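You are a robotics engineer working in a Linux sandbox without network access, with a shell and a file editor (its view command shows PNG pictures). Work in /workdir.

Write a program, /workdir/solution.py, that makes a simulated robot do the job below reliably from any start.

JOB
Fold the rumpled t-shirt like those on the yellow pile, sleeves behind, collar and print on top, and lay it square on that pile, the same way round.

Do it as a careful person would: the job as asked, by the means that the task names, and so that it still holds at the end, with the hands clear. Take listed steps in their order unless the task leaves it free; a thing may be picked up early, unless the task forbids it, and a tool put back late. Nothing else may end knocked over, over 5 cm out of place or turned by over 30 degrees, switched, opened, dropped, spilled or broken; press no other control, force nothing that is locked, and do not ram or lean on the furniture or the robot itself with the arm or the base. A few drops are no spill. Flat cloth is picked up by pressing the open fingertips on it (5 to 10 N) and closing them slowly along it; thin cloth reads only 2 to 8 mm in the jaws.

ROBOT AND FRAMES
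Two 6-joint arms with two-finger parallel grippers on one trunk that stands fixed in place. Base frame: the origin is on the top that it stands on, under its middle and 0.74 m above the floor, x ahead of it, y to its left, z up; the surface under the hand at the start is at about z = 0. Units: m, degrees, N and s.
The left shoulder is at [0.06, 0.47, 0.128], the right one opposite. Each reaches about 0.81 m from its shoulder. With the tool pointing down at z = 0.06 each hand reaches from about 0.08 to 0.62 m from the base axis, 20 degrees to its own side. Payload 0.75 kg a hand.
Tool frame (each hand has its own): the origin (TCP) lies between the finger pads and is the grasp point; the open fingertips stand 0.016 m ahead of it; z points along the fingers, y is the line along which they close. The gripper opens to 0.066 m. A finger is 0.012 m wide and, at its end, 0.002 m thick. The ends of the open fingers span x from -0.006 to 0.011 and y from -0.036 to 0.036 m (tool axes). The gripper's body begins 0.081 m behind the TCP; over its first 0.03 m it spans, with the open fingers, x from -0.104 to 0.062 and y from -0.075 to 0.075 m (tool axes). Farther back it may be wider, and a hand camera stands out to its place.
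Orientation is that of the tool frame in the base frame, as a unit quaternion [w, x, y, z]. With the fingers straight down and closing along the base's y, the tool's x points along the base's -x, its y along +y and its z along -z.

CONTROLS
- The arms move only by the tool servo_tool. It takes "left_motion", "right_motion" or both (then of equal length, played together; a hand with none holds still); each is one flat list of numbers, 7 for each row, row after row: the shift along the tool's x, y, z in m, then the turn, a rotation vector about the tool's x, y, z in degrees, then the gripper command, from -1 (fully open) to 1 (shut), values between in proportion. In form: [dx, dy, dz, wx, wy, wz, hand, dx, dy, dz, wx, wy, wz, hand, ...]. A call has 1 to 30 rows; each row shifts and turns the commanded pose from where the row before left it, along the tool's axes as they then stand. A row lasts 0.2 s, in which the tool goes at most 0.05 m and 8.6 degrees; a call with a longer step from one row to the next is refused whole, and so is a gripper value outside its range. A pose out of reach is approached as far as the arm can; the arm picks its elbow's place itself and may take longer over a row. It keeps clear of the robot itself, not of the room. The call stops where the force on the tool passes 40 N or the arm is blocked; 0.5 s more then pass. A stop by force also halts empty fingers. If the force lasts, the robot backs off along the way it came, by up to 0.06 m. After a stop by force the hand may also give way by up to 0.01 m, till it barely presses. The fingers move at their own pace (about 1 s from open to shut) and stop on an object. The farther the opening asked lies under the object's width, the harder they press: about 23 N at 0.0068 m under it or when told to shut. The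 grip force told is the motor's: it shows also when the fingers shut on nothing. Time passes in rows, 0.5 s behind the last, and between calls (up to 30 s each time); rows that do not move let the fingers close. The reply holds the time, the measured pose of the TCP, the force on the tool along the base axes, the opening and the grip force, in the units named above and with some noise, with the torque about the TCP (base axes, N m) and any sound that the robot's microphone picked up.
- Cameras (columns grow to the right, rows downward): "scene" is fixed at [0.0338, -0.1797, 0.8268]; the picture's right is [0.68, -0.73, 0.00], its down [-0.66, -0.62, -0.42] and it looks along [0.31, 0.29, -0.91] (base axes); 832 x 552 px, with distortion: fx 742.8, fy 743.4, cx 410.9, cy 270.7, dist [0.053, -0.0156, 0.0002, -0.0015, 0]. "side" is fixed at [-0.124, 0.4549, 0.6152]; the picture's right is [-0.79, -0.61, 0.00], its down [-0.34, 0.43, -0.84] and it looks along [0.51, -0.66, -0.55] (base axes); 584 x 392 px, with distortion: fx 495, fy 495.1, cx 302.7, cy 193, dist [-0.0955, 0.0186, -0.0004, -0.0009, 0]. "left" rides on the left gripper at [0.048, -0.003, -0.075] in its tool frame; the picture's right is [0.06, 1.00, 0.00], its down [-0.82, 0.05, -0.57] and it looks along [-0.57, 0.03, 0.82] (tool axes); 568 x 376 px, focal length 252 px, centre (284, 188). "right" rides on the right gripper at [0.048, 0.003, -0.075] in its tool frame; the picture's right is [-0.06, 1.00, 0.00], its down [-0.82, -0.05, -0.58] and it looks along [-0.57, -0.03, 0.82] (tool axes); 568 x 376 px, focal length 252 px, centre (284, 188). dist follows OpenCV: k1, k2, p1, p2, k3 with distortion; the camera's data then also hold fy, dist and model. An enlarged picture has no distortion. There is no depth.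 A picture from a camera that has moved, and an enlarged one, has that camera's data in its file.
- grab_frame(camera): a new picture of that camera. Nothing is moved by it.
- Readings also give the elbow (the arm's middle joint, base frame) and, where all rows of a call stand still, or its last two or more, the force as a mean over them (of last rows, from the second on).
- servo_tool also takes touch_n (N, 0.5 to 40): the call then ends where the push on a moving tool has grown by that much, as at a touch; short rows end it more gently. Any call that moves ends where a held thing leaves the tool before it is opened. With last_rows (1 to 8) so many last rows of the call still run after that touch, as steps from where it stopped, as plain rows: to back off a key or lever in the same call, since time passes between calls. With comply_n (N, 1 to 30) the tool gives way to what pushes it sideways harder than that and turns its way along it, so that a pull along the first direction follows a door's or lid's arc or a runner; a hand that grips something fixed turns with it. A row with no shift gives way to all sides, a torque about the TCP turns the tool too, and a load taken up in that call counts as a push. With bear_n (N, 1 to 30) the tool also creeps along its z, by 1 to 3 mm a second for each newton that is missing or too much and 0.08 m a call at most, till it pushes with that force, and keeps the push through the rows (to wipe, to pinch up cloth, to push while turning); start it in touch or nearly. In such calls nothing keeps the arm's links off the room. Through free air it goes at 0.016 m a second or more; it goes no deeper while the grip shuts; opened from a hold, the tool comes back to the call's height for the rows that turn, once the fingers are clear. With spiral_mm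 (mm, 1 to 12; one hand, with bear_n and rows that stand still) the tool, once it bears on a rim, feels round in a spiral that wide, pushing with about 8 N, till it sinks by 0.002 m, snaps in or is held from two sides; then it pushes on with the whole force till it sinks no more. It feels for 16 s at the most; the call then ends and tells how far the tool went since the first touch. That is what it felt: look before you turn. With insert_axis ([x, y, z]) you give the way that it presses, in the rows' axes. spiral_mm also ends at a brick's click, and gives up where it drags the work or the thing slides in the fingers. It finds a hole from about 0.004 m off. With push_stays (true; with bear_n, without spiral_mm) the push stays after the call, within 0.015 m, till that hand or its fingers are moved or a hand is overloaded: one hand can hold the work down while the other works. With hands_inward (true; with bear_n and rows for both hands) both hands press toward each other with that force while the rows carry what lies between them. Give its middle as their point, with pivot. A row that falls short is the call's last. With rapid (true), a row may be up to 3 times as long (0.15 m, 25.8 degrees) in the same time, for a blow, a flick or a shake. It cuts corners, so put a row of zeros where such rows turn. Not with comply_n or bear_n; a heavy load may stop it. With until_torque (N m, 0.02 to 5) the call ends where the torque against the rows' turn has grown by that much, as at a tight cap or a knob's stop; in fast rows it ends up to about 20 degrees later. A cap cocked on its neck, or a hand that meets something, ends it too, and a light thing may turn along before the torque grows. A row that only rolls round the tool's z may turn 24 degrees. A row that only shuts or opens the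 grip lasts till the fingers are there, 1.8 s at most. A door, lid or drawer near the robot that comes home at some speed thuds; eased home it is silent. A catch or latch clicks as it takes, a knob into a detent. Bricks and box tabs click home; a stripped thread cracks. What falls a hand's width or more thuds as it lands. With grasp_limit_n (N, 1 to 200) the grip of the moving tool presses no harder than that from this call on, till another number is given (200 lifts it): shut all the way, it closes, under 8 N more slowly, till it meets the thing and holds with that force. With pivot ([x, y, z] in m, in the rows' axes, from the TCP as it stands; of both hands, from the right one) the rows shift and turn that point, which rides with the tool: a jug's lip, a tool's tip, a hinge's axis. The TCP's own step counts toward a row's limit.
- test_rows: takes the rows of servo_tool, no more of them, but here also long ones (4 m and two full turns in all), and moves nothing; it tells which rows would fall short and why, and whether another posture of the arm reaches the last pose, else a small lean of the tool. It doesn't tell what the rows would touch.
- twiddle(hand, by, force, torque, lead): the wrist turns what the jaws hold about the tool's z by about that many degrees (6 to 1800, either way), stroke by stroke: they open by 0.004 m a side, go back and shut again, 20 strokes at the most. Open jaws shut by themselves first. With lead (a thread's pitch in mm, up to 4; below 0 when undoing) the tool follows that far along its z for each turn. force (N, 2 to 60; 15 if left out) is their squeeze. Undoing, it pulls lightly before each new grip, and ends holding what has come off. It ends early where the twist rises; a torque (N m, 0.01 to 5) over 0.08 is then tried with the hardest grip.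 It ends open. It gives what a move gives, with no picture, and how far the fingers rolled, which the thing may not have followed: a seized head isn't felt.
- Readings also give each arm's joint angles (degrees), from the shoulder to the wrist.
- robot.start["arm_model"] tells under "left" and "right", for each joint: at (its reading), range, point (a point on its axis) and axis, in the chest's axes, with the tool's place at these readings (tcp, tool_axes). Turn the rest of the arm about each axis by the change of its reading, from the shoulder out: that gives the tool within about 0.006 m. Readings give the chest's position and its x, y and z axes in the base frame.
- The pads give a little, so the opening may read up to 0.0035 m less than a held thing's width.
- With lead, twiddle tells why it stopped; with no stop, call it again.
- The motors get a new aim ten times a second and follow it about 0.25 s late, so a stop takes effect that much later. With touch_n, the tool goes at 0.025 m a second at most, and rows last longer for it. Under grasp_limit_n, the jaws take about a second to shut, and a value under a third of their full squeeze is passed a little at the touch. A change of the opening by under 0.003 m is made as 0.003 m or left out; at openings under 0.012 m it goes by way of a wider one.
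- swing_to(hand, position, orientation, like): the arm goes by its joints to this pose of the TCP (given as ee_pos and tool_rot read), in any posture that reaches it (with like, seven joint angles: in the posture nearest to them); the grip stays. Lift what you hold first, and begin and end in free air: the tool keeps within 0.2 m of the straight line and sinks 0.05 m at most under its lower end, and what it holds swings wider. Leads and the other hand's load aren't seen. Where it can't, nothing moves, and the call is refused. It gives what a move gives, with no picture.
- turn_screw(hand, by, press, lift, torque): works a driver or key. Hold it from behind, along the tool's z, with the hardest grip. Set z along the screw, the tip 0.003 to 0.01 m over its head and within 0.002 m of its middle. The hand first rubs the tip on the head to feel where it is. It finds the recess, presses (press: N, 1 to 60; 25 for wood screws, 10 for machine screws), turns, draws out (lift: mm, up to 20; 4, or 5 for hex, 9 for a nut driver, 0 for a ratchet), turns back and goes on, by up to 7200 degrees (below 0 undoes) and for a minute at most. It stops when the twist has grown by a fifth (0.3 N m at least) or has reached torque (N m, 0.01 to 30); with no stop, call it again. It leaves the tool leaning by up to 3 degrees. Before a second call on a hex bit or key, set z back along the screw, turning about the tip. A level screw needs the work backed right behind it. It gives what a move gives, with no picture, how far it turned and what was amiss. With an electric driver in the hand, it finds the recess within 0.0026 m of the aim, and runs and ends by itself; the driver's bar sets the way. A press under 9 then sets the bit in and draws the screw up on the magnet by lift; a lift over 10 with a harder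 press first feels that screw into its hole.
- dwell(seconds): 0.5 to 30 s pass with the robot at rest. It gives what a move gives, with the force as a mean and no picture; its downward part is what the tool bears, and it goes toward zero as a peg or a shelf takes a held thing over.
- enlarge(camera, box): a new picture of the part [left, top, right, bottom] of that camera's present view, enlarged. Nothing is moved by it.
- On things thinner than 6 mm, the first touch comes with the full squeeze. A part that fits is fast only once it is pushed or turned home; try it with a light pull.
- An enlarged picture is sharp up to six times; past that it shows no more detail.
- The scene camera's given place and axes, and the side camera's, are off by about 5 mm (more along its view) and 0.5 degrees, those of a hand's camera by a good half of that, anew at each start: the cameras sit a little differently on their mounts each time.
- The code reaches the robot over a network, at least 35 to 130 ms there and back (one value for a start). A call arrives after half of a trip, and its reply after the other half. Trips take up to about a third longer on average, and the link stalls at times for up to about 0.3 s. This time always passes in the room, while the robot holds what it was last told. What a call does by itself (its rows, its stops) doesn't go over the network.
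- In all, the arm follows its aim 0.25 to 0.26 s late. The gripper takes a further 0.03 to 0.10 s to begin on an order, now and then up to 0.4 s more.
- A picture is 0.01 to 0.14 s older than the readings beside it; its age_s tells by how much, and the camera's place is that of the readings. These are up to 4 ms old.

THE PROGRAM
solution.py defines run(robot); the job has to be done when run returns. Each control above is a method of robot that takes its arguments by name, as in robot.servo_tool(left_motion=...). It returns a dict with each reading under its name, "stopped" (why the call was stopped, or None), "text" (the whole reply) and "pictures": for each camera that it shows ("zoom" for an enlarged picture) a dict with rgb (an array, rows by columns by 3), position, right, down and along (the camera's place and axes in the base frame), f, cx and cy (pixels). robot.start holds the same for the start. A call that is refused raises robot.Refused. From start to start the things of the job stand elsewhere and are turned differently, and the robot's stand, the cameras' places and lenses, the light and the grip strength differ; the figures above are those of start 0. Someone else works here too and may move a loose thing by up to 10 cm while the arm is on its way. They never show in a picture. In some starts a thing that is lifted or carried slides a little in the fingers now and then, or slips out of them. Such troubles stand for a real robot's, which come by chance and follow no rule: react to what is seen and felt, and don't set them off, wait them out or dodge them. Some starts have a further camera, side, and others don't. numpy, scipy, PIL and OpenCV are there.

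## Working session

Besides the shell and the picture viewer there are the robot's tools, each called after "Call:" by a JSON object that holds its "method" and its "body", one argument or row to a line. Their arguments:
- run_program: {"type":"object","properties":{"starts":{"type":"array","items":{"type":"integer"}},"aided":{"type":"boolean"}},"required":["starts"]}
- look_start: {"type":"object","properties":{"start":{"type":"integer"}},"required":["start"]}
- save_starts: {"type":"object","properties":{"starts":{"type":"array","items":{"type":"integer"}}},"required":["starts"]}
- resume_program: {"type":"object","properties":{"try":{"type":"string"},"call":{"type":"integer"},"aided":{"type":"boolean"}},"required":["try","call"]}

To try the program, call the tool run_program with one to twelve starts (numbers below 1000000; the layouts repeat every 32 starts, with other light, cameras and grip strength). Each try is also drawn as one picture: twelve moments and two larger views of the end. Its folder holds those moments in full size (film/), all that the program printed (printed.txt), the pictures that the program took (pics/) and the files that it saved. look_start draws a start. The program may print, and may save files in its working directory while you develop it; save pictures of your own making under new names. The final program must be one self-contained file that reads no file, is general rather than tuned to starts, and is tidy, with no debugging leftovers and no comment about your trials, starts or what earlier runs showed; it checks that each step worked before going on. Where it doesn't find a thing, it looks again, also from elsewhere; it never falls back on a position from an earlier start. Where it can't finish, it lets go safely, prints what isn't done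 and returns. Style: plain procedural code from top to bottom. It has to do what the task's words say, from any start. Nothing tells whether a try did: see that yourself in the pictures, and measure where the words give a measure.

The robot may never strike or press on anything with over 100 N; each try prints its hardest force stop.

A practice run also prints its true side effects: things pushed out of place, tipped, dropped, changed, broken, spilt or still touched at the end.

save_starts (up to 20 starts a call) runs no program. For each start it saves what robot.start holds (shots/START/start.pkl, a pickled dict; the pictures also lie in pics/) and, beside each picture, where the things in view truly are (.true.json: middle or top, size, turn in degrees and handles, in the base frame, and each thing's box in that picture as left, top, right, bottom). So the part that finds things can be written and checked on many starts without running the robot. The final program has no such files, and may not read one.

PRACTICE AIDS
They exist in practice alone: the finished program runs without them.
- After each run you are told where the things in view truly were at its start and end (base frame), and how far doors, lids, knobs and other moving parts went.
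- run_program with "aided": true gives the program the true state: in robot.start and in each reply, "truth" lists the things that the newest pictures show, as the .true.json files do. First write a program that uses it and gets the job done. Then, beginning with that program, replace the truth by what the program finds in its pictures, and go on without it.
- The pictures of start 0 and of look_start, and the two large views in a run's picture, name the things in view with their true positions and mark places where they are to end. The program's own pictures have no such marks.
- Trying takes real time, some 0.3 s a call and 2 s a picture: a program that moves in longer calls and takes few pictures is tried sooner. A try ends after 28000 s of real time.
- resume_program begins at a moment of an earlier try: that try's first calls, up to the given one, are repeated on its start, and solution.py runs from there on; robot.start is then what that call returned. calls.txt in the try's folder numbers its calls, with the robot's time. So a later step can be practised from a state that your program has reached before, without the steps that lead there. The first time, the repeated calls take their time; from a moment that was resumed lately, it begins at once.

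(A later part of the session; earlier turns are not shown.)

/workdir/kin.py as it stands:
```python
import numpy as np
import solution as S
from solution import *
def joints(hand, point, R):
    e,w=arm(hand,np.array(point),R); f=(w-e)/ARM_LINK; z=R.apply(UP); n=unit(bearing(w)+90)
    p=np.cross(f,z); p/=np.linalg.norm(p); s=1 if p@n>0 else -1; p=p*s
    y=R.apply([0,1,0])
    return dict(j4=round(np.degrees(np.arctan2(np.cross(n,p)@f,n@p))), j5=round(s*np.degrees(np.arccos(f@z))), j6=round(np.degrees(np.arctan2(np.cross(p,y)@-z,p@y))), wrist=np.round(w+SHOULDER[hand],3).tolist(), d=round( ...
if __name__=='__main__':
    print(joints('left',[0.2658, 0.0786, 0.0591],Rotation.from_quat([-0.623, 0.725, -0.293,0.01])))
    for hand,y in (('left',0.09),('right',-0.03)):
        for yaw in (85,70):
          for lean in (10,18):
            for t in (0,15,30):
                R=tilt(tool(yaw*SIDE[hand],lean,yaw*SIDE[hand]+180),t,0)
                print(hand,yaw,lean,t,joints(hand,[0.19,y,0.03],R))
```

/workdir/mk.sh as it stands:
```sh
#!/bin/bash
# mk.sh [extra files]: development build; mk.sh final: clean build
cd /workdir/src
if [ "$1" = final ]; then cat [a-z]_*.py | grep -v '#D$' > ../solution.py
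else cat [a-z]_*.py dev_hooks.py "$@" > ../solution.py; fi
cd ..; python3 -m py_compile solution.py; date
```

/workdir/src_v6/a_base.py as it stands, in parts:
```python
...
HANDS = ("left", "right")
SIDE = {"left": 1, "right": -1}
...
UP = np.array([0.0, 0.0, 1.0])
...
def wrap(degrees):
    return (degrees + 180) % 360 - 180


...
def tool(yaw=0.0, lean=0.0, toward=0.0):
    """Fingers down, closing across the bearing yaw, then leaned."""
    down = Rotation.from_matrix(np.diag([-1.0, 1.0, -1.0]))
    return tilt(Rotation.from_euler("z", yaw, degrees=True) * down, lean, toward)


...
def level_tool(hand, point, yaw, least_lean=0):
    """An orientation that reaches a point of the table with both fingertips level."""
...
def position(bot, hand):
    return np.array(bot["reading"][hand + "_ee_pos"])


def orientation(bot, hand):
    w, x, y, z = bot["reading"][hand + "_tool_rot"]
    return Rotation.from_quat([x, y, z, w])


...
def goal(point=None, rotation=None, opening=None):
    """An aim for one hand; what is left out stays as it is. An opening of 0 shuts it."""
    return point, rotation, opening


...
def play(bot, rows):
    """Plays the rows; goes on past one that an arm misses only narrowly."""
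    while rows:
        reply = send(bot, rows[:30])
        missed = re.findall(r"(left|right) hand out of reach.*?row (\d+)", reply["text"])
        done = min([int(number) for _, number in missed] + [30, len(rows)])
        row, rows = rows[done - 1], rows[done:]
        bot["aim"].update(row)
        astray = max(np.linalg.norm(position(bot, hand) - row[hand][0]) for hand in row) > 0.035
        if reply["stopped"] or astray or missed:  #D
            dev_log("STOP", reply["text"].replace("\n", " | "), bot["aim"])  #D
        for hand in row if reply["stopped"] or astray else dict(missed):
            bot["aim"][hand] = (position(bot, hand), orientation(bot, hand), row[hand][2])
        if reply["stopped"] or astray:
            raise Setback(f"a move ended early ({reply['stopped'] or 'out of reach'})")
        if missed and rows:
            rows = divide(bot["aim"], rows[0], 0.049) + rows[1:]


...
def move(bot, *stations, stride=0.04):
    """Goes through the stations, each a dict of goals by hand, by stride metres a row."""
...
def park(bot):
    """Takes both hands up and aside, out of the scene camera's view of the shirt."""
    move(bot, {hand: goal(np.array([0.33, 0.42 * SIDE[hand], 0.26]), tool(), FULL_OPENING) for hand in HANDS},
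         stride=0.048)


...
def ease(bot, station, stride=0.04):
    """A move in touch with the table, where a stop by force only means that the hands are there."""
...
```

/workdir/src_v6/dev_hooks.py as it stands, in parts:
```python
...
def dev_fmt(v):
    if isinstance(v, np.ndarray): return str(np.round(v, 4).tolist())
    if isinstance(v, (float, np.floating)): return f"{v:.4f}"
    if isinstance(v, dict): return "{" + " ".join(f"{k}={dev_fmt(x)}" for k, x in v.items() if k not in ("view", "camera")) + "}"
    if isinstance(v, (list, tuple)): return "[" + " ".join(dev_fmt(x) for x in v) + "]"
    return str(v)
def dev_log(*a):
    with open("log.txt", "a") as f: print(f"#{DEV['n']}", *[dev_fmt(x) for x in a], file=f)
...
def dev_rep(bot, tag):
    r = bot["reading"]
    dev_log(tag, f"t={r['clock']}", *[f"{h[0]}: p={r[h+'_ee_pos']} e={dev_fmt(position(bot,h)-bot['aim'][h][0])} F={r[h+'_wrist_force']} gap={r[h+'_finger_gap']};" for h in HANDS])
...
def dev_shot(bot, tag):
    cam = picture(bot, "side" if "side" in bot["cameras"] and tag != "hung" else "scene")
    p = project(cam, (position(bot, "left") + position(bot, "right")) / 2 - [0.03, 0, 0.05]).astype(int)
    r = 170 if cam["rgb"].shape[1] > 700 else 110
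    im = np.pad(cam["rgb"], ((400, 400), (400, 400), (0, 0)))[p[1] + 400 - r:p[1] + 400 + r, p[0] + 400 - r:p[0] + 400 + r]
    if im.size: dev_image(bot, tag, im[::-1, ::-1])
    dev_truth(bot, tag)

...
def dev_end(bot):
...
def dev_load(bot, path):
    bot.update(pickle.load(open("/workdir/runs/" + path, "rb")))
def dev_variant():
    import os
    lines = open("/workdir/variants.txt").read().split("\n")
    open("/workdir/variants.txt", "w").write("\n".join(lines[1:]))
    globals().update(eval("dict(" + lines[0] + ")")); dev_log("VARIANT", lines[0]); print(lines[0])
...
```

```bash
cd /workdir && cut -c1-330 runs/060_start6/log.txt; ./multi.py last1 'press|slid|shut|hung|over|laid|stroked|above|fromleft' 300
```

```text
#0 VARIANT AHEAD=0.0
#2 look t=174.6 err {left=[-0.001, -0.003, 0.0] right=[0.005, 0.008, 0.0]} own [[0.2520 0.0450 0.0170] [0.2500 -0.0130 0.0190] [0.2880 0.0690 0.0190] [0.3060 0.0140 0.0060]] neck [0.2090 0.0320 0.0020] 0.3000 0.0420
#2 packet {middle=[0.3019, 0.0347, 0.0] heading=1.2454 length=0.2140 width=0.1832} 0.0003
#4 match left [0.373, 0.1278] shift [0.002, 0.012] total [0.001, 0.009] score 0.9432
#5 match right [0.373, -0.0543] shift [0.002, 0.004] total [0.007, 0.012] score 0.9129
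#6 STOP clock: 181.1 | left_ee_pos: [0.3724, 0.1504, 0.1082] | left_tool_rot: [0.005, 0.069, 0.882, -0.466] | left_wrist_force: [11.7, -5.4, -3.5] | left_wrist_torque: [-0.09, 0.13, -0.34] | left_finger_gap: 0.066 | left_grasp_force: 0.1 | left_joint angles: [25.6, 12.7, 0.0, 115.8, 71.7, 53.8, -30.7] | left_elbow: [0.1721, 0.41
                            [ 0.10048531,  0.55504971, -0.82572545],
                            [-0.08558822, -0.82202731, -0.56297936]])) 0.0660] right=[[0.3799, -0.0589, 0.1153] Rotation.from_matrix(array([[ 0.9912504 , -0.12724353,  0.03509595],
                            [-0.10048531, -0.55504971,  0.82572545],
                            [-0.08558822, -0.82202731, -0.56297936]])) 0.0660]}
#7 STOP clock: 181.9 | left_ee_pos: [0.3734, 0.1508, 0.1101] | left_tool_rot: [-0.003, 0.035, 0.879, -0.476] | left_wrist_force: [13.9, -6.4, -3.1] | left_wrist_torque: [-0.05, 0.14, -0.33] | left_finger_gap: 0.066 | left_grasp_force: 0.1 | left_joint angles: [25.4, 12.4, 0.0, 116.6, 73.9, 53.5, -28.8] | left_elbow: [0.1711, 0.4
                            [ 0.04994613,  0.54418462, -0.83747745],
                            [-0.04336261, -0.83655177, -0.54616922]])) 0.0660] right=[[0.3796, -0.058, 0.1138] Rotation.from_matrix(array([[ 0.99075712, -0.13132311,  0.03397899],
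                            [-0.10246651, -0.56040011,  0.82185907],
                            [-0.08888726, -0.81774444, -0.56867661]])) 0.0660]}
#8 STOP clock: 182.7 | left_ee_pos: [0.3731, 0.1515, 0.1105] | left_tool_rot: [-0.003, 0.017, 0.877, -0.479] | left_wrist_force: [10.3, -6.8, -3.2] | left_wrist_torque: [0.08, -0.01, -0.15] | left_finger_gap: 0.066 | left_grasp_force: 0.1 | left_joint angles: [25.4, 11.9, 0.0, 117.6, 75.3, 52.7, -28.1] | left_elbow: [0.1681, 0.4
                            [ 0.02488216,  0.53747313, -0.8429137 ],
                            [-0.02181072, -0.84268219, -0.53796935]])) 0.0660] right=[[0.3794, -0.058, 0.1142] Rotation.from_matrix(array([[ 0.99147704, -0.12692537,  0.02938089],
                            [-0.09622596, -0.56140812,  0.82192548],
                            [-0.08782853, -0.81774744, -0.56883677]])) 0.0660]}
#9 STOP clock: 183.4 | left_ee_pos: [0.3742, 0.1519, 0.1109] | left_tool_rot: [-0.004, 0.009, 0.878, -0.479] | left_wrist_force: [13.8, -4.2, -3.8] | left_wrist_torque: [-0.09, 0.11, -0.37] | left_finger_gap: 0.066 | left_grasp_force: 0.1 | left_joint angles: [25.3, 11.8, 0.0, 117.7, 75.5, 52.4, -27.3] | left_elbow: [0.168, 0.41
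                            [ 0.01241458,  0.53380096, -0.84551902],
                            [-0.0109361 , -0.84546113, -0.53392498]])) 0.0660] right=[[0.3798, -0.0576, 0.1158] Rotation.from_matrix(array([[ 0.99216058, -0.12161732,  0.02875073],
                            [-0.09280863, -0.56299577,  0.8212322 ],
                            [-0.08368952, -0.81746253, -0.56986935]])) 0.0660]}
#10 STOP clock: 184.2 | left_ee_pos: [0.3744, 0.1517, 0.1113] | left_tool_rot: [-0.005, 0.004, 0.876, -0.482] | left_wrist_force: [11.3, -4.4, -4.4] | left_wrist_torque: [0.17, -0.12, -0.02] | left_finger_gap: 0.066 | left_grasp_force: 0.0 | left_joint angles: [25.3, 11.8, 0.0, 117.8, 76.0, 52.4, -27.3] | left_elbow: [0.168, 0.4
                            [ 0.00619851,  0.53188623, -0.84679314],
                            [-0.00547554, -0.84677866, -0.53191722]])) 0.0660] right=[[0.3798, -0.0575, 0.1161] Rotation.from_matrix(array([[ 0.99305686, -0.11442783,  0.02728285],
                            [-0.08747875, -0.56328278,  0.82162034],
                            [-0.07864827, -0.81830238, -0.56938183]])) 0.0660]}
#11 STOP clock: 185.0 | left_ee_pos: [0.3746, 0.151, 0.1124] | left_tool_rot: [-0.005, 0.002, 0.875, -0.483] | left_wrist_force: [10.0, -6.1, -3.6] | left_wrist_torque: [0.21, -0.16, 0.08] | left_finger_gap: 0.066 | left_grasp_force: 0.0 | left_joint angles: [25.3, 11.7, 0.0, 117.8, 76.3, 52.4, -27.2] | left_elbow: [0.168, 0.419
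                            [ 0.00309511,  0.53090927, -0.84742302],
                            [-0.00273961, -0.84741939, -0.53091701]])) 0.0660] right=[[0.3801, -0.0571, 0.1172] Rotation.from_matrix(array([[ 0.99372443, -0.10915632,  0.02442661],
                            [-0.08223593, -0.56492109,  0.82103679],
                            [-0.07582225, -0.81789306, -0.57035246]])) 0.0660]}
#12 STOP clock: 185.8 | left_ee_pos: [0.3744, 0.151, 0.1124] | left_tool_rot: [-0.006, 0.001, 0.875, -0.484] | left_wrist_force: [11.3, -4.3, -2.9] | left_wrist_torque: [0.13, -0.11, -0.04] | left_finger_gap: 0.066 | left_grasp_force: 0.1 | left_joint angles: [25.3, 11.7, 0.0, 117.9, 76.5, 52.4, -27.2] | left_elbow: [0.168, 0.41
                            [ 1.54458786e-03,  5.30415896e-01, -8.47736157e-01],
                            [-1.37026546e-03, -8.47735250e-01, -5.30417825e-01]])) 0.0660] right=[[0.3798, -0.0566, 0.1182] Rotation.from_matrix(array([[ 0.99425973, -0.10466681,  0.02219112],
                            [-0.07771068, -0.56387666,  0.82219473],
                            [-0.07354345, -0.81919959, -0.56877358]])) 0.0660]}
#13 STOP clock: 186.6 | left_ee_pos: [0.3743, 0.151, 0.1124] | left_tool_rot: [-0.006, 0.001, 0.875, -0.484] | left_wrist_force: [10.0, -4.4, -3.1] | left_wrist_torque: [0.15, -0.09, -0.07] | left_finger_gap: 0.066 | left_grasp_force: 0.0 | left_joint angles: [25.3, 11.7, 0.0, 117.9, 76.5, 52.4, -27.2] | left_elbow: [0.168, 0.41
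                            [ 7.69627411e-04,  5.30167987e-01, -8.47892277e-01],
                            [-6.85246908e-04, -8.47892049e-01, -5.30168467e-01]])) 0.0660] right=[[0.3803, -0.0563, 0.1194] Rotation.from_matrix(array([[ 0.99488955, -0.09892294,  0.0202248 ],
                            [-0.07292491, -0.56545611,  0.82154814],
                            [-0.06983372, -0.81882455, -0.56978031]])) 0.0660]}
#14 STOP clock: 187.3 | left_ee_pos: [0.3741, 0.1511, 0.1124] | left_tool_rot: [-0.006, 0.0, 0.875, -0.484] | left_wrist_force: [9.1, -3.3, -3.8] | left_wrist_torque: [0.12, -0.05, -0.06] | left_finger_gap: 0.066 | left_grasp_force: 0.0 | left_joint angles: [25.3, 11.7, 0.0, 117.9, 76.5, 52.4, -27.2] | left_elbow: [0.168, 0.4191
                            [ 3.82222294e-04,  5.30043727e-01, -8.47970224e-01],
                            [-3.42651949e-04, -8.47970167e-01, -5.30043846e-01]])) 0.0660] right=[[0.3806, -0.0562, 0.1196] Rotation.from_matrix(array([[ 0.99513443, -0.09624655,  0.02107292],
                            [-0.07209963, -0.56559894,  0.82152266],
                            [-0.0671499 , -0.81904483, -0.56978632]])) 0.0660]}
#15 STOP clock: 188.1 | left_ee_pos: [0.3742, 0.1512, 0.1123] | left_tool_rot: [-0.006, 0.0, 0.875, -0.484] | left_wrist_force: [9.0, -3.9, -2.4] | left_wrist_torque: [0.09, -0.04, -0.03] | left_finger_gap: 0.066 | left_grasp_force: 0.1 | left_joint angles: [25.3, 11.7, 0.0, 118.0, 76.5, 52.4, -27.2] | left_elbow: [0.168, 0.4191
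                            [ 1.88538563e-04,  5.29981521e-01, -8.48009170e-01],
                            [-1.71333092e-04, -8.48009155e-01, -5.29981550e-01]])) 0.0660] right=[[0.381, -0.0559, 0.1208] Rotation.from_matrix(array([[ 0.99576544, -0.08951859,  0.02091901],
                            [-0.06817266, -0.56639655,  0.82130837],
                            [-0.06167391, -0.81925659, -0.57010083]])) 0.0660]}
#16 STOP clock: 189.0 | left_ee_pos: [0.3741, 0.1513, 0.1123] | left_tool_rot: [-0.006, 0.0, 0.875, -0.484] | left_wrist_force: [8.4, -4.1, -2.9] | left_wrist_torque: [0.09, -0.07, -0.03] | left_finger_gap: 0.066 | left_grasp_force: 0.0 | left_joint angles: [25.3, 11.7, 0.0, 118.0, 76.5, 52.4, -27.2] | left_elbow: [0.168, 0.4191
                            [ 9.17014094e-05,  5.29950399e-01, -8.48028635e-01],
                            [-8.56683247e-05, -8.48028631e-01, -5.29950406e-01]])) 0.0660] right=[[0.3808, -0.0554, 0.122] Rotation.from_matrix(array([[ 0.99606791, -0.086882  ,  0.01732716],
                            [-0.0636638 , -0.56595076,  0.82197729],
                            [-0.06160871, -0.81984831, -0.56925663]])) 0.0660]}
#17 STOP clock: 189.8 | left_ee_pos: [0.374, 0.1513, 0.1123] | left_tool_rot: [-0.006, 0.0, 0.875, -0.484] | left_wrist_force: [8.8, -4.3, -2.6] | left_wrist_torque: [0.13, -0.06, -0.02] | left_finger_gap: 0.066 | left_grasp_force: 0.0 | left_joint angles: [25.3, 11.6, 0.0, 118.0, 76.5, 52.4, -27.2] | left_elbow: [0.1669, 0.419,
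                            [ 4.32840118e-05,  5.29934833e-01, -8.48038366e-01],
                            [-4.28346069e-05, -8.48038365e-01, -5.29934835e-01]])) 0.0660] right=[[0.3808, -0.0554, 0.1221] Rotation.from_matrix(array([[ 0.99644658, -0.08244237,  0.01724716],
                            [-0.06107359, -0.56620709,  0.82199729],
                            [-0.05800194, -0.82012974, -0.56923017]])) 0.0660]}
#18 STOP clock: 190.6 | left_ee_pos: [0.3739, 0.1513, 0.1123] | left_tool_rot: [-0.006, 0.0, 0.875, -0.484] | left_wrist_force: [7.8, -3.9, -3.6] | left_wrist_torque: [0.11, -0.07, -0.03] | left_finger_gap: 0.066 | left_grasp_force: 0.0 | left_joint angles: [25.3, 11.6, 0.0, 118.0, 76.5, 52.4, -27.2] | left_elbow: [0.1669, 0.419
                            [ 1.90756078e-05,  5.29927049e-01, -8.48043231e-01],
                            [-2.14174146e-05, -8.48043231e-01, -5.29927049e-01]])) 0.0660] right=[[0.3812, -0.055, 0.123] Rotation.from_matrix(array([[ 0.99668747, -0.07976043,  0.0158858 ],
                            [-0.05837806, -0.56566323,  0.82256739],
                            [-0.05662232, -0.82077   , -0.56844571]])) 0.0660]}
#19 STOP clock: 191.4 | left_ee_pos: [0.3738, 0.1514, 0.1124] | left_tool_rot: [-0.006, 0.0, 0.875, -0.484] | left_wrist_force: [7.0, -3.6, -2.8] | left_wrist_torque: [0.11, -0.1, -0.02] | left_finger_gap: 0.066 | left_grasp_force: 0.1 | left_joint angles: [25.3, 11.6, 0.0, 118.1, 76.6, 52.4, -27.2] | left_elbow: [0.1669, 0.419,
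                            [ 6.97147955e-06,  5.29923157e-01, -8.48045664e-01],
                            [-1.07087351e-05, -8.48045664e-01, -5.29923157e-01]])) 0.0660] right=[[0.3811, -0.055, 0.1235] Rotation.from_matrix(array([[ 0.99708892, -0.07489222,  0.01431257],
                            [-0.05450987, -0.56890201,  0.82059685],
                            [-0.05331386, -0.8189882 , -0.57132825]])) 0.0660]}
#20 STOP clock: 192.2 | left_ee_pos: [0.3737, 0.1514, 0.1124] | left_tool_rot: [-0.006, 0.0, 0.875, -0.484] | left_wrist_force: [7.2, -2.5, -2.3] | left_wrist_torque: [0.12, -0.07, -0.04] | left_finger_gap: 0.066 | left_grasp_force: 0.0 | left_joint angles: [25.3, 11.6, 0.0, 118.1, 76.6, 52.4, -27.2] | left_elbow: [0.1669, 0.419
                            [ 9.19433846e-07,  5.29921211e-01, -8.48046880e-01],
                            [-5.35437448e-06, -8.48046880e-01, -5.29921211e-01]])) 0.0660] right=[[0.3813, -0.0549, 0.1237] Rotation.from_matrix(array([[ 0.99708892, -0.07489222,  0.01431257],
                            [-0.05450987, -0.56890201,  0.82059685],
                            [-0.05331386, -0.8189882 , -0.57132825]])) 0.0660]}
#21 STOP clock: 193.0 | left_ee_pos: [0.3737, 0.1514, 0.1124] | left_tool_rot: [-0.006, 0.0, 0.875, -0.484] | left_wrist_force: [7.0, -3.7, -3.2] | left_wrist_torque: [0.1, -0.03, -0.04] | left_finger_gap: 0.066 | left_grasp_force: 0.0 | left_joint angles: [25.3, 11.6, 0.0, 118.1, 76.6, 52.4, -27.2] | left_elbow: [0.1669, 0.419,
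                            [-2.10658440e-06,  5.29920237e-01, -8.48047488e-01],
                            [-2.67718898e-06, -8.48047488e-01, -5.29920237e-01]])) 0.0660] right=[[0.3812, -0.0545, 0.1245] Rotation.from_matrix(array([[ 0.99739378, -0.07088934,  0.01342907],
                            [-0.0513862 , -0.56728885,  0.82191412],
                            [-0.05064678, -0.8204621 , -0.56945311]])) 0.0660]}
#22 STOP clock: 193.8 | left_ee_pos: [0.3735, 0.1513, 0.1127] | left_tool_rot: [-0.006, 0.0, 0.875, -0.484] | left_wrist_force: [6.4, -3.2, -3.0] | left_wrist_torque: [0.1, -0.03, -0.07] | left_finger_gap: 0.066 | left_grasp_force: 0.0 | left_joint angles: [25.3, 11.6, 0.0, 118.1, 76.6, 52.4, -27.2] | left_elbow: [0.1669, 0.419,
                            [-3.61959237e-06,  5.29919751e-01, -8.48047792e-01],
                            [-1.33859492e-06, -8.48047792e-01, -5.29919751e-01]])) 0.0660] right=[[0.3817, -0.0544, 0.125] Rotation.from_matrix(array([[ 0.99750203, -0.06909956,  0.01466127],
                            [-0.05148934, -0.56917336,  0.82060376],
                            [-0.04835855, -0.81930882, -0.57130947]])) 0.0660]}
#23 STOP clock: 194.5 | left_ee_pos: [0.3734, 0.1513, 0.1127] | left_tool_rot: [-0.006, 0.0, 0.875, -0.484] | left_wrist_force: [5.6, -3.4, -2.9] | left_wrist_torque: [0.07, -0.03, -0.04] | left_finger_gap: 0.066 | left_grasp_force: 0.1 | left_joint angles: [25.3, 11.5, 0.0, 118.1, 76.6, 52.4, -27.2] | left_elbow: [0.1669, 0.419
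                            [-4.37609606e-06,  5.29919508e-01, -8.48047944e-01],
                            [-6.69297570e-07, -8.48047944e-01, -5.29919508e-01]])) 0.0660] right=[[0.3816, -0.0543, 0.1251] Rotation.from_matrix(array([[ 0.99784962, -0.06418994,  0.01325817],
                            [-0.04749408, -0.56869775,  0.82117427],
                            [-0.04517124, -0.82003812, -0.57052348]])) 0.0660]}
#24 STOP clock: 195.3 | left_ee_pos: [0.3734, 0.1514, 0.1128] | left_tool_rot: [-0.006, 0.0, 0.875, -0.484] | left_wrist_force: [5.3, -3.2, -2.5] | left_wrist_torque: [0.11, -0.08, -0.06] | left_finger_gap: 0.066 | left_grasp_force: 0.0 | left_joint angles: [25.3, 11.5, 0.0, 118.1, 76.6, 52.5, -27.2] | left_elbow: [0.1669, 0.419
                            [-4.75434784e-06,  5.29919386e-01, -8.48048020e-01],
                            [-3.34648812e-07, -8.48048020e-01, -5.29919386e-01]])) 0.0660] right=[[0.3818, -0.0542, 0.1254] Rotation.from_matrix(array([[ 0.99791393, -0.06327313,  0.0128178 ],
                            [-0.04656948, -0.56801247,  0.82170135],
                            [-0.04471095, -0.82058415, -0.56977415]])) 0.0660]}
#25 STOP clock: 196.1 | left_ee_pos: [0.3733, 0.1514, 0.1128] | left_tool_rot: [-0.006, 0.0, 0.875, -0.484] | left_wrist_force: [5.8, -2.0, -2.6] | left_wrist_torque: [0.09, -0.04, -0.05] | left_finger_gap: 0.066 | left_grasp_force: 0.1 | left_joint angles: [25.3, 11.5, 0.0, 118.1, 76.6, 52.5, -27.2] | left_elbow: [0.1669, 0.419
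                            [-4.94347371e-06,  5.29919325e-01, -8.48048058e-01],
                            [-1.67324413e-07, -8.48048058e-01, -5.29919325e-01]])) 0.0660] right=[[0.3821, -0.054, 0.126] Rotation.from_matrix(array([[ 0.99824644, -0.05791802,  0.01222939],
                            [-0.04309088, -0.56934585,  0.82096802],
                            [-0.04058609, -0.82005537, -0.5708432 ]])) 0.0660]}
#26 STOP clock: 196.9 | left_ee_pos: [0.3733, 0.1514, 0.1129] | left_tool_rot: [-0.006, 0.0, 0.875, -0.484] | left_wrist_force: [5.2, -2.3, -2.4] | left_wrist_torque: [0.11, -0.07, -0.04] | left_finger_gap: 0.066 | left_grasp_force: 0.1 | left_joint angles: [25.3, 11.5, 0.0, 118.2, 76.6, 52.5, -27.2] | left_elbow: [0.1669, 0.419
                            [-5.03803664e-06,  5.29919295e-01, -8.48048077e-01],
                            [-8.36622084e-08, -8.48048077e-01, -5.29919295e-01]])) 0.0660] right=[[0.3821, -0.0539, 0.126] Rotation.from_matrix(array([[ 0.99824644, -0.05791802,  0.01222939],
                            [-0.04309088, -0.56934585,  0.82096802],
                            [-0.04058609, -0.82005537, -0.5708432 ]])) 0.0660]}
#27 STOP clock: 197.7 | left_ee_pos: [0.3733, 0.1514, 0.113] | left_tool_rot: [-0.006, 0.001, 0.875, -0.485] | left_wrist_force: [5.8, -2.0, -2.2] | left_wrist_torque: [0.06, -0.02, -0.07] | left_finger_gap: 0.066 | left_grasp_force: 0.1 | left_joint angles: [25.3, 11.5, 0.0, 118.2, 76.6, 52.5, -27.2] | left_elbow: [0.1669, 0.41
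                            [-5.08531810e-06,  5.29919279e-01, -8.48048087e-01],
                            [-4.18311048e-08, -8.48048087e-01, -5.29919279e-01]])) 0.0660] right=[[0.3822, -0.0536, 0.1264] Rotation.from_matrix(array([[ 0.99841261, -0.05528173,  0.01077944],
                            [-0.04048375, -0.57131411,  0.81973243],
                            [-0.03915778, -0.81886759, -0.57264522]])) 0.0660]}
#28 STOP clock: 198.4 | left_ee_pos: [0.3732, 0.1514, 0.113] | left_tool_rot: [-0.006, 0.001, 0.875, -0.485] | left_wrist_force: [5.0, -2.6, -2.9] | left_wrist_torque: [0.12, -0.02, -0.04] | left_finger_gap: 0.066 | left_grasp_force: 0.1 | left_joint angles: [25.3, 11.5, 0.0, 118.2, 76.6, 52.5, -27.2] | left_elbow: [0.167, 0.420
                            [-5.10895883e-06,  5.29919272e-01, -8.48048091e-01],
                            [-2.09155527e-08, -8.48048091e-01, -5.29919272e-01]])) 0.0660] right=[[0.3822, -0.0536, 0.1264] Rotation.from_matrix(array([[ 0.99839613, -0.05574321,  0.00989253],
                            [-0.04002068, -0.57131732,  0.81975293],
                            [-0.04004388, -0.81883406, -0.57263188]])) 0.0660]}
#29 STOP clock: 199.2 | left_ee_pos: [0.3732, 0.1514, 0.1131] | left_tool_rot: [-0.006, 0.001, 0.875, -0.485] | left_wrist_force: [5.2, -2.3, -3.2] | left_wrist_torque: [0.06, -0.04, -0.05] | left_finger_gap: 0.066 | left_grasp_force: 0.0 | left_joint angles: [25.3, 11.5, 0.0, 118.2, 76.6, 52.5, -27.2] | left_elbow: [0.167, 0.42
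                            [-5.12077920e-06,  5.29919268e-01, -8.48048094e-01],
                            [-1.04577765e-08, -8.48048094e-01, -5.29919268e-01]])) 0.0660] right=[[0.3818, -0.0532, 0.127] Rotation.from_matrix(array([[ 0.99855212, -0.05311909,  0.00848654],
                            [-0.03740063, -0.57217988,  0.81927491],
                            [-0.03866331, -0.8184061 , -0.57333812]])) 0.0660]}
#30 STOP clock: 200.0 | left_ee_pos: [0.3732, 0.1514, 0.1131] | left_tool_rot: [-0.006, 0.001, 0.875, -0.485] | left_wrist_force: [5.0, -1.9, -3.0] | left_wrist_torque: [0.1, -0.07, -0.03] | left_finger_gap: 0.066 | left_grasp_force: 0.0 | left_joint angles: [25.3, 11.5, 0.0, 118.2, 76.6, 52.5, -27.2] | left_elbow: [0.167, 0.420
                            [-5.12668938e-06,  5.29919266e-01, -8.48048095e-01],
                            [-5.22888845e-09, -8.48048095e-01, -5.29919266e-01]])) 0.0660] right=[[0.3818, -0.0532, 0.1271] Rotation.from_matrix(array([[ 0.99860262, -0.05223425,  0.00802463],
                            [-0.03651502, -0.57222068,  0.81928636],
                            [-0.03820295, -0.81843452, -0.57332841]])) 0.0660]}
#31 STOP clock: 200.8 | left_ee_pos: [0.3731, 0.1514, 0.1132] | left_tool_rot: [-0.006, 0.001, 0.875, -0.485] | left_wrist_force: [4.5, -2.6, -3.0] | left_wrist_torque: [0.06, 0.0, -0.08] | left_finger_gap: 0.066 | left_grasp_force: 0.0 | left_joint angles: [25.3, 11.4, 0.0, 118.2, 76.6, 52.5, -27.2] | left_elbow: [0.167, 0.4201
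                            [-5.12964447e-06,  5.29919265e-01, -8.48048096e-01],
                            [-2.61444440e-09, -8.48048096e-01, -5.29919265e-01]])) 0.0660] right=[[0.3818, -0.0531, 0.1271] Rotation.from_matrix(array([[ 0.99860262, -0.05223425,  0.00802463],
                            [-0.03651502, -0.57222068,  0.81928636],
                            [-0.03820295, -0.81843452, -0.57332841]])) 0.0660]}
#32 STOP clock: 201.6 | left_ee_pos: [0.3731, 0.1513, 0.113] | left_tool_rot: [-0.006, 0.001, 0.875, -0.485] | left_wrist_force: [3.4, -1.8, -2.5] | left_wrist_torque: [0.07, -0.06, -0.04] | left_finger_gap: 0.066 | left_grasp_force: 0.1 | left_joint angles: [25.3, 11.4, 0.0, 118.2, 76.6, 52.5, -27.2] | left_elbow: [0.1659, 0.42
                            [-5.13112202e-06,  5.29919265e-01, -8.48048096e-01],
                            [-1.30722238e-09, -8.48048096e-01, -5.29919265e-01]])) 0.0660] right=[[0.3818, -0.053, 0.1272] Rotation.from_matrix(array([[ 0.99863462, -0.05181068,  0.006675  ],
                            [-0.03516633, -0.57226408,  0.81931505],
                            [-0.03862941, -0.81843111, -0.57330471]])) 0.0660]}
#33 STOP clock: 202.3 | left_ee_pos: [0.3731, 0.1513, 0.113] | left_tool_rot: [-0.006, 0.001, 0.875, -0.485] | left_wrist_force: [4.0, -2.9, -3.2] | left_wrist_torque: [0.03, -0.04, -0.05] | left_finger_gap: 0.066 | left_grasp_force: 0.0 | left_joint angles: [25.3, 11.4, 0.0, 118.2, 76.6, 52.5, -27.2] | left_elbow: [0.1659, 0.42
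                            [-5.13259957e-06,  5.29919264e-01, -8.48048096e-01],
                            [-3.48773016e-16, -8.48048096e-01, -5.29919264e-01]])) 0.0660] right=[[0.38, -0.0573, 0.1182] Rotation.from_matrix(array([[ 1.00000000e+00,  2.71986339e-06, -4.35269129e-06],
                            [ 5.13259957e-06, -5.29919264e-01,  8.48048096e-01],
                            [ 4.59880445e-16, -8.48048096e-01, -5.29919264e-01]])) 0.0660]}
#34 STOP clock: 203.1 | left_ee_pos: [0.3733, 0.1508, 0.1116] | left_tool_rot: [0.002, 0.006, 0.872, -0.49] | left_wrist_force: [3.1, -0.3, 6.0] | left_wrist_torque: [-0.05, 0.17, -0.37] | left_finger_gap: 0.066 | left_grasp_force: 0.1 | left_joint angles: [25.3, 11.6, 0.0, 118.8, 78.3, 52.2, -30.0] | left_elbow: [0.167, 0.4192,
                            [-5.13259957e-06,  5.29919264e-01, -8.48048096e-01],
                            [-3.48773016e-16, -8.48048096e-01, -5.29919264e-01]])) 0.0660] right=[[0.383, -0.0503, 0.1189] Rotation.from_matrix(array([[ 0.9950692 , -0.09841194,  0.012344  ],
                            [-0.07043941, -0.6135814 ,  0.78648341],
                            [-0.06982531, -0.78347492, -0.61748803]])) 0.0660]}
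#35 STOP clock: 203.9 | left_ee_pos: [0.3737, 0.1512, 0.098] | left_tool_rot: [0.002, 0.004, 0.872, -0.489] | left_wrist_force: [2.7, 0.0, 5.5] | left_wrist_torque: [-0.16, 0.15, -0.29] | left_finger_gap: 0.066 | left_grasp_force: 0.1 | left_joint angles: [25.3, 13.3, 0.0, 119.5, 80.0, 51.6, -32.7] | left_elbow: [0.1751, 0.4161,
                            [-5.13259957e-06,  5.29919264e-01, -8.48048096e-01],
                            [-3.48773016e-16, -8.48048096e-01, -5.29919264e-01]])) 0.0660] right=[[0.3822, -0.0521, 0.1017] Rotation.from_matrix(array([[ 0.9950692 , -0.09841194,  0.012344  ],
                            [-0.07043941, -0.6135814 ,  0.78648341],
                            [-0.06982531, -0.78347492, -0.61748803]])) 0.0660]}
#36 STOP clock: 204.7 | left_ee_pos: [0.3746, 0.1506, 0.0842] | left_tool_rot: [0.003, 0.004, 0.872, -0.489] | left_wrist_force: [4.2, 0.7, 4.7] | left_wrist_torque: [-0.14, 0.18, -0.37] | left_finger_gap: 0.066 | left_grasp_force: 0.1 | left_joint angles: [25.3, 15.3, 0.0, 120.0, 82.0, 51.1, -35.8] | left_elbow: [0.1831, 0.412,
                            [-5.13259957e-06,  5.29919264e-01, -8.48048096e-01],
                            [-3.48773016e-16, -8.48048096e-01, -5.29919264e-01]])) 0.0660] right=[[0.3815, -0.0538, 0.0845] Rotation.from_matrix(array([[ 0.9950692 , -0.09841194,  0.012344  ],
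                            [-0.07043941, -0.6135814 ,  0.78648341],
                            [-0.06982531, -0.78347492, -0.61748803]])) 0.0660]}
#36 Traceback (most recent call last):
  File "solution.py", line 933, in run
    work(bot)
    ~~~~^^^^^
  File "solution.py", line 1056, in work
    lay_on_pile(bot)
    ~~~~~~~~~~~^^^^^
  File "solution.py", line 1111, in lay_on_pile
    line, heading = take_by_the_sides(bot)
                    ~~~~~~~~~~~~~~~~~^^^^^
  File "solution.py", line 1085, in take_by_the_sides
    ease(bot, {hand: goal(start[hand] + 0.012 * UP) for hand in HANDS}, 0.02)
    ~~~~^^^^^^^^^^^^^^^^^^^^^^^^^^^^^^^^^^^^^^^^^^^^^^^^^^^^^^^^^^^^^^^^^^^^^
  File "solution.py", line 426, in ease
    move(bot, station, stride=stride)
    ~~~~^^^^^^^^^^^^^^^^^^^^^^^^^^^^^
  File "solution.py", line 204, in move
    play(bot, rows)
    ~~~~^^^^^^^^^^^
  File "solution.py", line 167, in play
    raise Setback(f"a move ended early ({reply['stopped'] or 'out of reach'})")
<run_path>.Setback: a move ended early (out of reach)
Traceback (most recent call last):
  File "/workdir/./multi.py", line 23, in <module>
    rows=[np.hstack(r) for r in rows if r];w=max(r.shape[1] for r in rows)
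                                             ~~~^^^^^^^^^^^^^^^^^^^^^^^^^^
ValueError: max() iterable argument is empty
```

View /workdir/v/a.png

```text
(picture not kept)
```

```bash
cd /workdir && grep -oE "right_joint angles: [^|]*|right hand[^|]*" runs/060_start6/log.txt | head -4; python3 - <<'E'
s=open('src/a_base.py').read()
s=s.replace('''dev_log("STOP", reply["text"].replace("\\n", " | "), bot["aim"])  #D''','''dev_stop(bot, reply, row)  #D''')
open('src/a_base.py','w').write(s)
s=open('src/dev_hooks.py').read()
s+='''
def dev_stop(bot, reply, row):
    dev_log("STOP", reply["stopped"], re.findall(r"(?:left|right) hand[^|\\n]{0,90}", reply["text"]),
            *[f"{h[0]}: p={reply[h+'_ee_pos']} aim={dev_fmt(row[h][0])} F={reply[h+'_wrist_force']} j={reply[h+'_joint angles']}" for h in row])
'''
open('src/dev_hooks.py','w').write(s)
E
cat > lg.sh <<'E'
#!/bin/bash
# lg.sh n regex [starts]: the logs of the last n runs
n=$1; pat=$2; shift; shift
for r in $(ls runs | cut -c1-3 | uniq | tail -$n); do for d in $(ls -d runs/${r}_* | sort -t t -k3 -n); do
if [ -n "$1" ] && ! echo " $* " | grep -q " ${d##*start} "; then continue; fi
echo "== $d"; grep STOP $d/log.txt | head -3 | cut -c1-420; sed -E 's/e=\[[^]]*\] //g' $d/log.txt | grep -v STOP | grep -E "$pat" | cut -c1-270 | head -40; done; done; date
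E
```

```text
right_joint angles: [39.6, 17.6, 0.0, 105.7, 70.0, 37.3, -175.2] 
right hand out of reach, approached as far as the arm can: row 11 (row 11: joint 6 at its end (1 is at the shoulder); short by 0.002 m and 8.0 degrees) 
right_joint angles: [39.4, 17.6, 0.0, 105.6, 70.0, 37.9, -175.8] 
right hand out of reach, approached as far as the arm can: row 1 (row 1: joint 6 at its end (1 is at the shoulder); short by 0.003 m and 7.0 degrees) 
```

```bash
cd /workdir && cat >> kin.py <<'E'
def jp(hand, point, R):
    j=joints(hand,point,R); a,b,c=j['j4'],j['j5'],j['j6']
    if b<0: a,b,c=wrap(a+180),-b,wrap(c+180)
    return (a,b,c)
def side_tool(hand, toward, lean, roll):
    return tool(toward + 90, lean, toward) * Rotation.from_euler("z", roll * SIDE[hand], degrees=True)
E
python3 - <<'E'
from kin import *
for y in (-0.075,-0.03,0.02):
  for z in (0.04,0.08,0.12):
    print(y,z,[(l,t,jp('right',(0.375,y,z),side_tool('right',t,l,0))) for l in (55,62,72) for t in (90,100)])
E
```

```text
-0.075 0.04 [(55, 90, (86, 41, -147)), (55, 100, (76, 50, -149)), (62, 90, (97, 47, -136)), (62, 100, (85, 55, -140)), (72, 90, (108, 57, -124)), (72, 100, (95, 63, -130))]
-0.075 0.08 [(55, 90, (79, 42, -157)), (55, 100, (72, 52, -157)), (62, 90, (91, 47, -144)), (62, 100, (81, 56, -147)), (72, 90, (104, 55, -131)), (72, 100, (92, 63, -136))]
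-0.075 0.12 [(55, 90, (72, 44, -166)), (55, 100, (67, 54, -164)), (62, 90, (85, 47, -153)), (62, 100, (77, 57, -154)), (72, 90, (100, 54, -139)), (72, 100, (89, 63, -143))]
-0.03 0.04 [(55, 90, (86, 38, -152)), (55, 100, (76, 48, -154)), (62, 90, (98, 43, -140)), (62, 100, (86, 52, -144)), (72, 90, (111, 53, -127)), (72, 100, (97, 60, -133))]
-0.03 0.08 [(55, 90, (78, 39, -162)), (55, 100, (71, 49, -162)), (62, 90, (92, 43, -148)), (62, 100, (82, 52, -151)), (72, 90, (107, 51, -133)), (72, 100, (94, 59, -139))]
-0.03 0.12 [(55, 90, (71, 41, -171)), (55, 100, (66, 51, -169)), (62, 90, (85, 43, -157)), (62, 100, (77, 53, -159)), (72, 90, (102, 50, -141)), (72, 100, (91, 59, -146))]
0.02 0.04 [(55, 90, (82, 35, -160)), (55, 100, (74, 45, -162)), (62, 90, (97, 39, -145)), (62, 100, (85, 48, -151)), (72, 90, (112, 48, -130)), (72, 100, (99, 56, -138))]
0.02 0.08 [(55, 90, (75, 36, -170)), (55, 100, (69, 47, -169)), (62, 90, (91, 39, -154)), (62, 100, (81, 49, -157)), (72, 90, (108, 46, -137)), (72, 100, (95, 55, -144))]
0.02 0.12 [(55, 90, (67, 38, -179)), (55, 100, (64, 49, -176)), (62, 90, (83, 39, -163)), (62, 100, (76, 50, -165)), (72, 90, (103, 45, -145)), (72, 100, (91, 55, -150))]
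```

```bash
cd /workdir && python3 - <<'E'
s=open('src/exp11.txt').read()
s=s.replace("grips[hand] = (point, level_tool(hand, point, heading - 90 * SIDE[hand], 25))","grips[hand] = (point, tool(heading, 15, heading - 90 * SIDE[hand]))")
s=s.replace('''    move(bot, {hand: goal(start[hand] + 0.08 * UP, turned[hand]) for hand in HANDS})
    ease(bot, {hand: goal(start[hand] + 0.012 * UP) for hand in HANDS}, 0.02)''','''    move(bot, *[{hand: goal(start[hand] + z * UP, side_tool(hand, heading - 90 * SIDE[hand], 66, roll * (hand == "right"))) for hand in HANDS} for z, roll in ((0.11, 90), (0.07, 0))])
    ease(bot, {hand: goal(start[hand] + 0.012 * UP, turned[hand]) for hand in HANDS}, 0.02)''')
s=s.replace("tool(-90 * SIDE[hand], 30, -90 * SIDE[hand])","tool(-90 * (hand == 'left'), 30, -90 * SIDE[hand])")
open('src/exp11.txt','w').write(s)
E
printf 'AHEAD=0.0\n' > variants.txt; ./mk.sh exp10.txt exp11.txt
```

```text
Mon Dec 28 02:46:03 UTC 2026
```

Call:
{"method": "resume_program", "body": {
  "try": "046_start6",
  "call": 118,
  "aided": true
}}

```text
start 6: the program ran to its end; ended at 197 s after 21 calls; force stops 0; side effects: gift tee is still touched; picture: runs/061_start6/film.png
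truly, at the start (base frame, m): yellow t-shirt middle [0.313, 0.099, 0.023], its own corners (two of the hem, then the upper outer ends) [[0.398, 0.133, 0.002], [0.319, 0.18, 0.015], [0.244, 0.177, 0.011], [0.364, 0.005, 0.001]], the middle of its top edge [0.202, 0.115, 0.015], 24% lying open; folded white t-shirt middle [0.323, 0.457, 0.071], turned -91.0 degrees; folded white t-shirt middle [0.324, 0.454, 0.05], turned -90.0 degrees; folded yellow t-shirt middle [0.303, -0.365, 0.051], turned -90.0 degrees; folded white t-shirt middle [0.322, 0.449, 0.03], turned -89.0 degrees; folded yellow t-shirt middle [0.303, -0.371, 0.03], turned -89.0 degrees; folded yellow t-shirt middle [0.308, -0.366, 0.01], turned -91.0 degrees; folded white t-shirt middle [0.328, 0.455, 0.01], turned -91.0 degrees
truly, at the end (base frame, m): yellow t-shirt middle [0.408, -0.304, 0.175], its own corners (two of the hem, then the upper outer ends) [[0.389, -0.254, 0.082], [0.4, -0.359, 0.149], [0.383, -0.287, 0.134], [0.405, -0.291, 0.064]], the middle of its top edge [0.46, -0.336, 0.084], 12% lying open; folded yellow t-shirt middle [0.303, -0.365, 0.051], turned -90.0 degrees; folded yellow t-shirt middle [0.303, -0.371, 0.03], turned -89.0 degrees; folded yellow t-shirt middle [0.308, -0.366, 0.01], turned -91.0 degrees
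AHEAD=0.0
Setback("a place is out of the left hand's reach") lay_on_pile
```

```bash
cd /workdir && ./lg.sh 1 ' t=|END|Error|Setback|laid'; ./multi.py last1 'press|slid|shut|hung|over|laid|stroked|above|fromleft' 300
```

```text
== runs/061_start6
#2 look t=174.6 err {left=[-0.001, -0.003, 0.0] right=[0.005, 0.008, 0.0]} own [[0.2520 0.0450 0.0170] [0.2500 -0.0130 0.0190] [0.2880 0.0690 0.0190] [0.3060 0.0140 0.0060]] neck [0.2090 0.0320 0.0020] 0.3000 0.0420
#7 low t=183.8 l: p=[0.3698, 0.1391, 0.0576] F=[2.7, 0.1, 4.9] gap=0.066; r: p=[0.3784, -0.0577, 0.0568] F=[-8.0, -7.9, 3.0] gap=0.0658;
#9 pressed t=185.4 l: p=[0.3697, 0.1389, 0.0568] F=[0.4, 0.1, 5.2] gap=0.066; r: p=[0.3789, -0.0571, 0.0485] F=[-4.0, -3.0, 4.8] gap=0.0658;
#11 slid t=187.5 l: p=[0.3672, 0.0849, 0.0545] F=[-8.5, 9.0, 2.7] gap=0.066; r: p=[0.3811, -0.0054, 0.0473] F=[-8.0, -10.1, 4.0] gap=0.0658;
#15 pinch t=189.3 l: p=[0.3679, 0.084, 0.0543] F=[-8.4, 6.0, 2.2] gap=0.0018; r: p=[0.3812, -0.0045, 0.047] F=[-5.4, -7.0, 4.4] gap=0.0051;
#17 hung t=193.0 l: p=[0.3067, 0.0852, 0.2574] F=[0.8, -0.3, -7.0] gap=0.0018; r: p=[0.3236, -0.0058, 0.2539] F=[0.0, 2.1, -7.9] gap=0.0046;
#20 over t=196.8 l: p=[0.3733, -0.2471, 0.2405] F=[-10.7, 23.9, -2.1] gap=0.0018; r: p=[0.4009, -0.3338, 0.2747] F=[-12.0, 3.0, -3.1] gap=0.0046;
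    raise Setback(f"a place is out of the {hand} hand's reach")
<run_path>.Setback: a place is out of the left hand's reach
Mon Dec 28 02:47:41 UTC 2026
```

View /workdir/v/a.png

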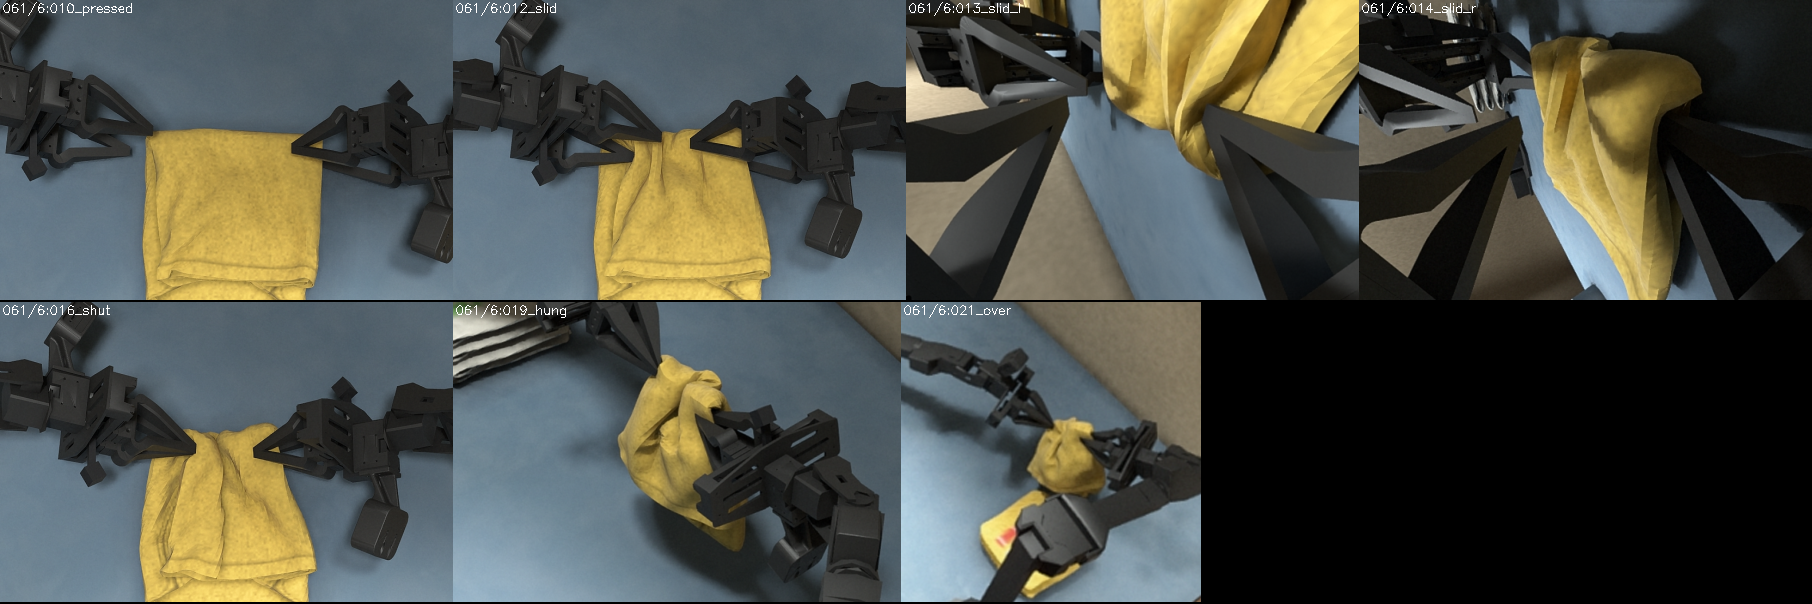

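```bash
cd /workdir && tail -14 runs/057_start6/calls.txt | cut -c1-120; cat > src/exp12.txt <<'E'

MODE, ZS = 1, 0.1
def work(bot):
    dev_load(bot, "046_start6/state_027.pkl"); dev_variant()
    bot["aim"] = {hand: (position(bot, hand), orientation(bot, hand), 0.03) for hand in HANDS}
    dev_rep(bot, "begin")
    bot["pile"].update(middle=np.array([0.305,-0.36,0]), heading=0)
    park(bot)
    if MODE == 1:
        R = tool(90, 80, 90)
        move(bot, {"right": goal(np.array([0.29, -0.40, 0.17]), R, 0.0)}, {"right": goal(np.array([0.285, -0.37, ZS]))})
        dev_shot(bot, "before")
        move(bot, {"right": goal(np.array([0.15, -0.37, ZS]))}, stride=0.012)
        dev_rep(bot, "swept"); dev_shot(bot, "swept")
        move(bot, {"right": goal(np.array([0.17, -0.38, 0.2]))})
    if MODE == 2:
        for y in (-0.325, -0.395):
            R = tool(0, 10, 180)
            move(bot, {"right": goal(np.array([0.29, y, 0.17]), R)}, {"right": goal(np.array([0.285, y, ZS + 0.016]))})
            move(bot, {"right": goal(np.array([0.17, y, ZS + 0.016]), tool(0, 30, 180))}, stride=0.012)
            dev_rep(bot, "swept"); dev_shot(bot, "swept")
            move(bot, {"right": goal(np.array([0.19, y, 0.19]))})
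    dev_end(bot)
E
printf 'MODE=1,ZS=0.102\nMODE=2,ZS=0.097\n' > variants.txt; ./mk.sh exp12.txt
```

```text
134 197.3 s servo_tool
135 197.4 s grab_frame
136 202.2 s servo_tool
137 202.3 s grab_frame
138 203.9 s servo_tool
139 204.0 s grab_frame
140 206.1 s servo_tool
141 207.3 s servo_tool
142 210.9 s servo_tool
143 212.1 s servo_tool
144 212.1 s grab_frame
145 215.2 s servo_tool
146 215.3 s grab_frame
147 218.3 s servo_tool
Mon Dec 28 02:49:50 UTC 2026
```

Call:
{"method": "resume_program", "body": {
  "try": "057_start6",
  "call": 142,
  "aided": true
}}

```text
start 6: the program ran to its end; ended at 231 s after 12 calls; force stops 0; side effects: none; picture: runs/062_start6/film.png
truly, at the start (base frame, m): yellow t-shirt middle [0.313, 0.099, 0.023], its own corners (two of the hem, then the upper outer ends) [[0.398, 0.133, 0.002], [0.319, 0.18, 0.015], [0.244, 0.177, 0.011], [0.364, 0.005, 0.001]], the middle of its top edge [0.202, 0.115, 0.015], 24% lying open; folded white t-shirt middle [0.323, 0.457, 0.071], turned -91.0 degrees; folded white t-shirt middle [0.324, 0.454, 0.05], turned -90.0 degrees; folded yellow t-shirt middle [0.303, -0.365, 0.051], turned -90.0 degrees; folded white t-shirt middle [0.322, 0.449, 0.03], turned -89.0 degrees; folded yellow t-shirt middle [0.303, -0.371, 0.03], turned -89.0 degrees; folded yellow t-shirt middle [0.308, -0.366, 0.01], turned -91.0 degrees; folded white t-shirt middle [0.328, 0.455, 0.01], turned -91.0 degrees
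truly, at the end (base frame, m): yellow t-shirt middle [0.264, -0.355, 0.076], its own corners (two of the hem, then the upper outer ends) [[0.3, -0.3, 0.07], [0.3, -0.398, 0.066], [0.293, -0.315, 0.071], [0.3, -0.38, 0.084]], the middle of its top edge [0.387, -0.372, 0.064], 30% lying open; folded white t-shirt middle [0.323, 0.457, 0.071], turned -91.0 degrees; folded white t-shirt middle [0.324, 0.454, 0.05], turned -90.0 degrees; folded yellow t-shirt middle [0.303, -0.365, 0.051], turned -90.0 degrees; folded yellow t-shirt middle [0.303, -0.371, 0.03], turned -89.0 degrees; folded white t-shirt middle [0.322, 0.449, 0.03], turned -89.0 degrees; folded yellow t-shirt middle [0.308, -0.366, 0.01], turned -91.0 degrees; folded white t-shirt middle [0.328, 0.455, 0.01], turned -91.0 degrees; caddy cross wall middle [0.455, -0.763, 0.037], turned 0.0 degrees; marker plate middle [0.335, -0.79, 0.008], turned -90.0 degrees
MODE=1,ZS=0.102
```

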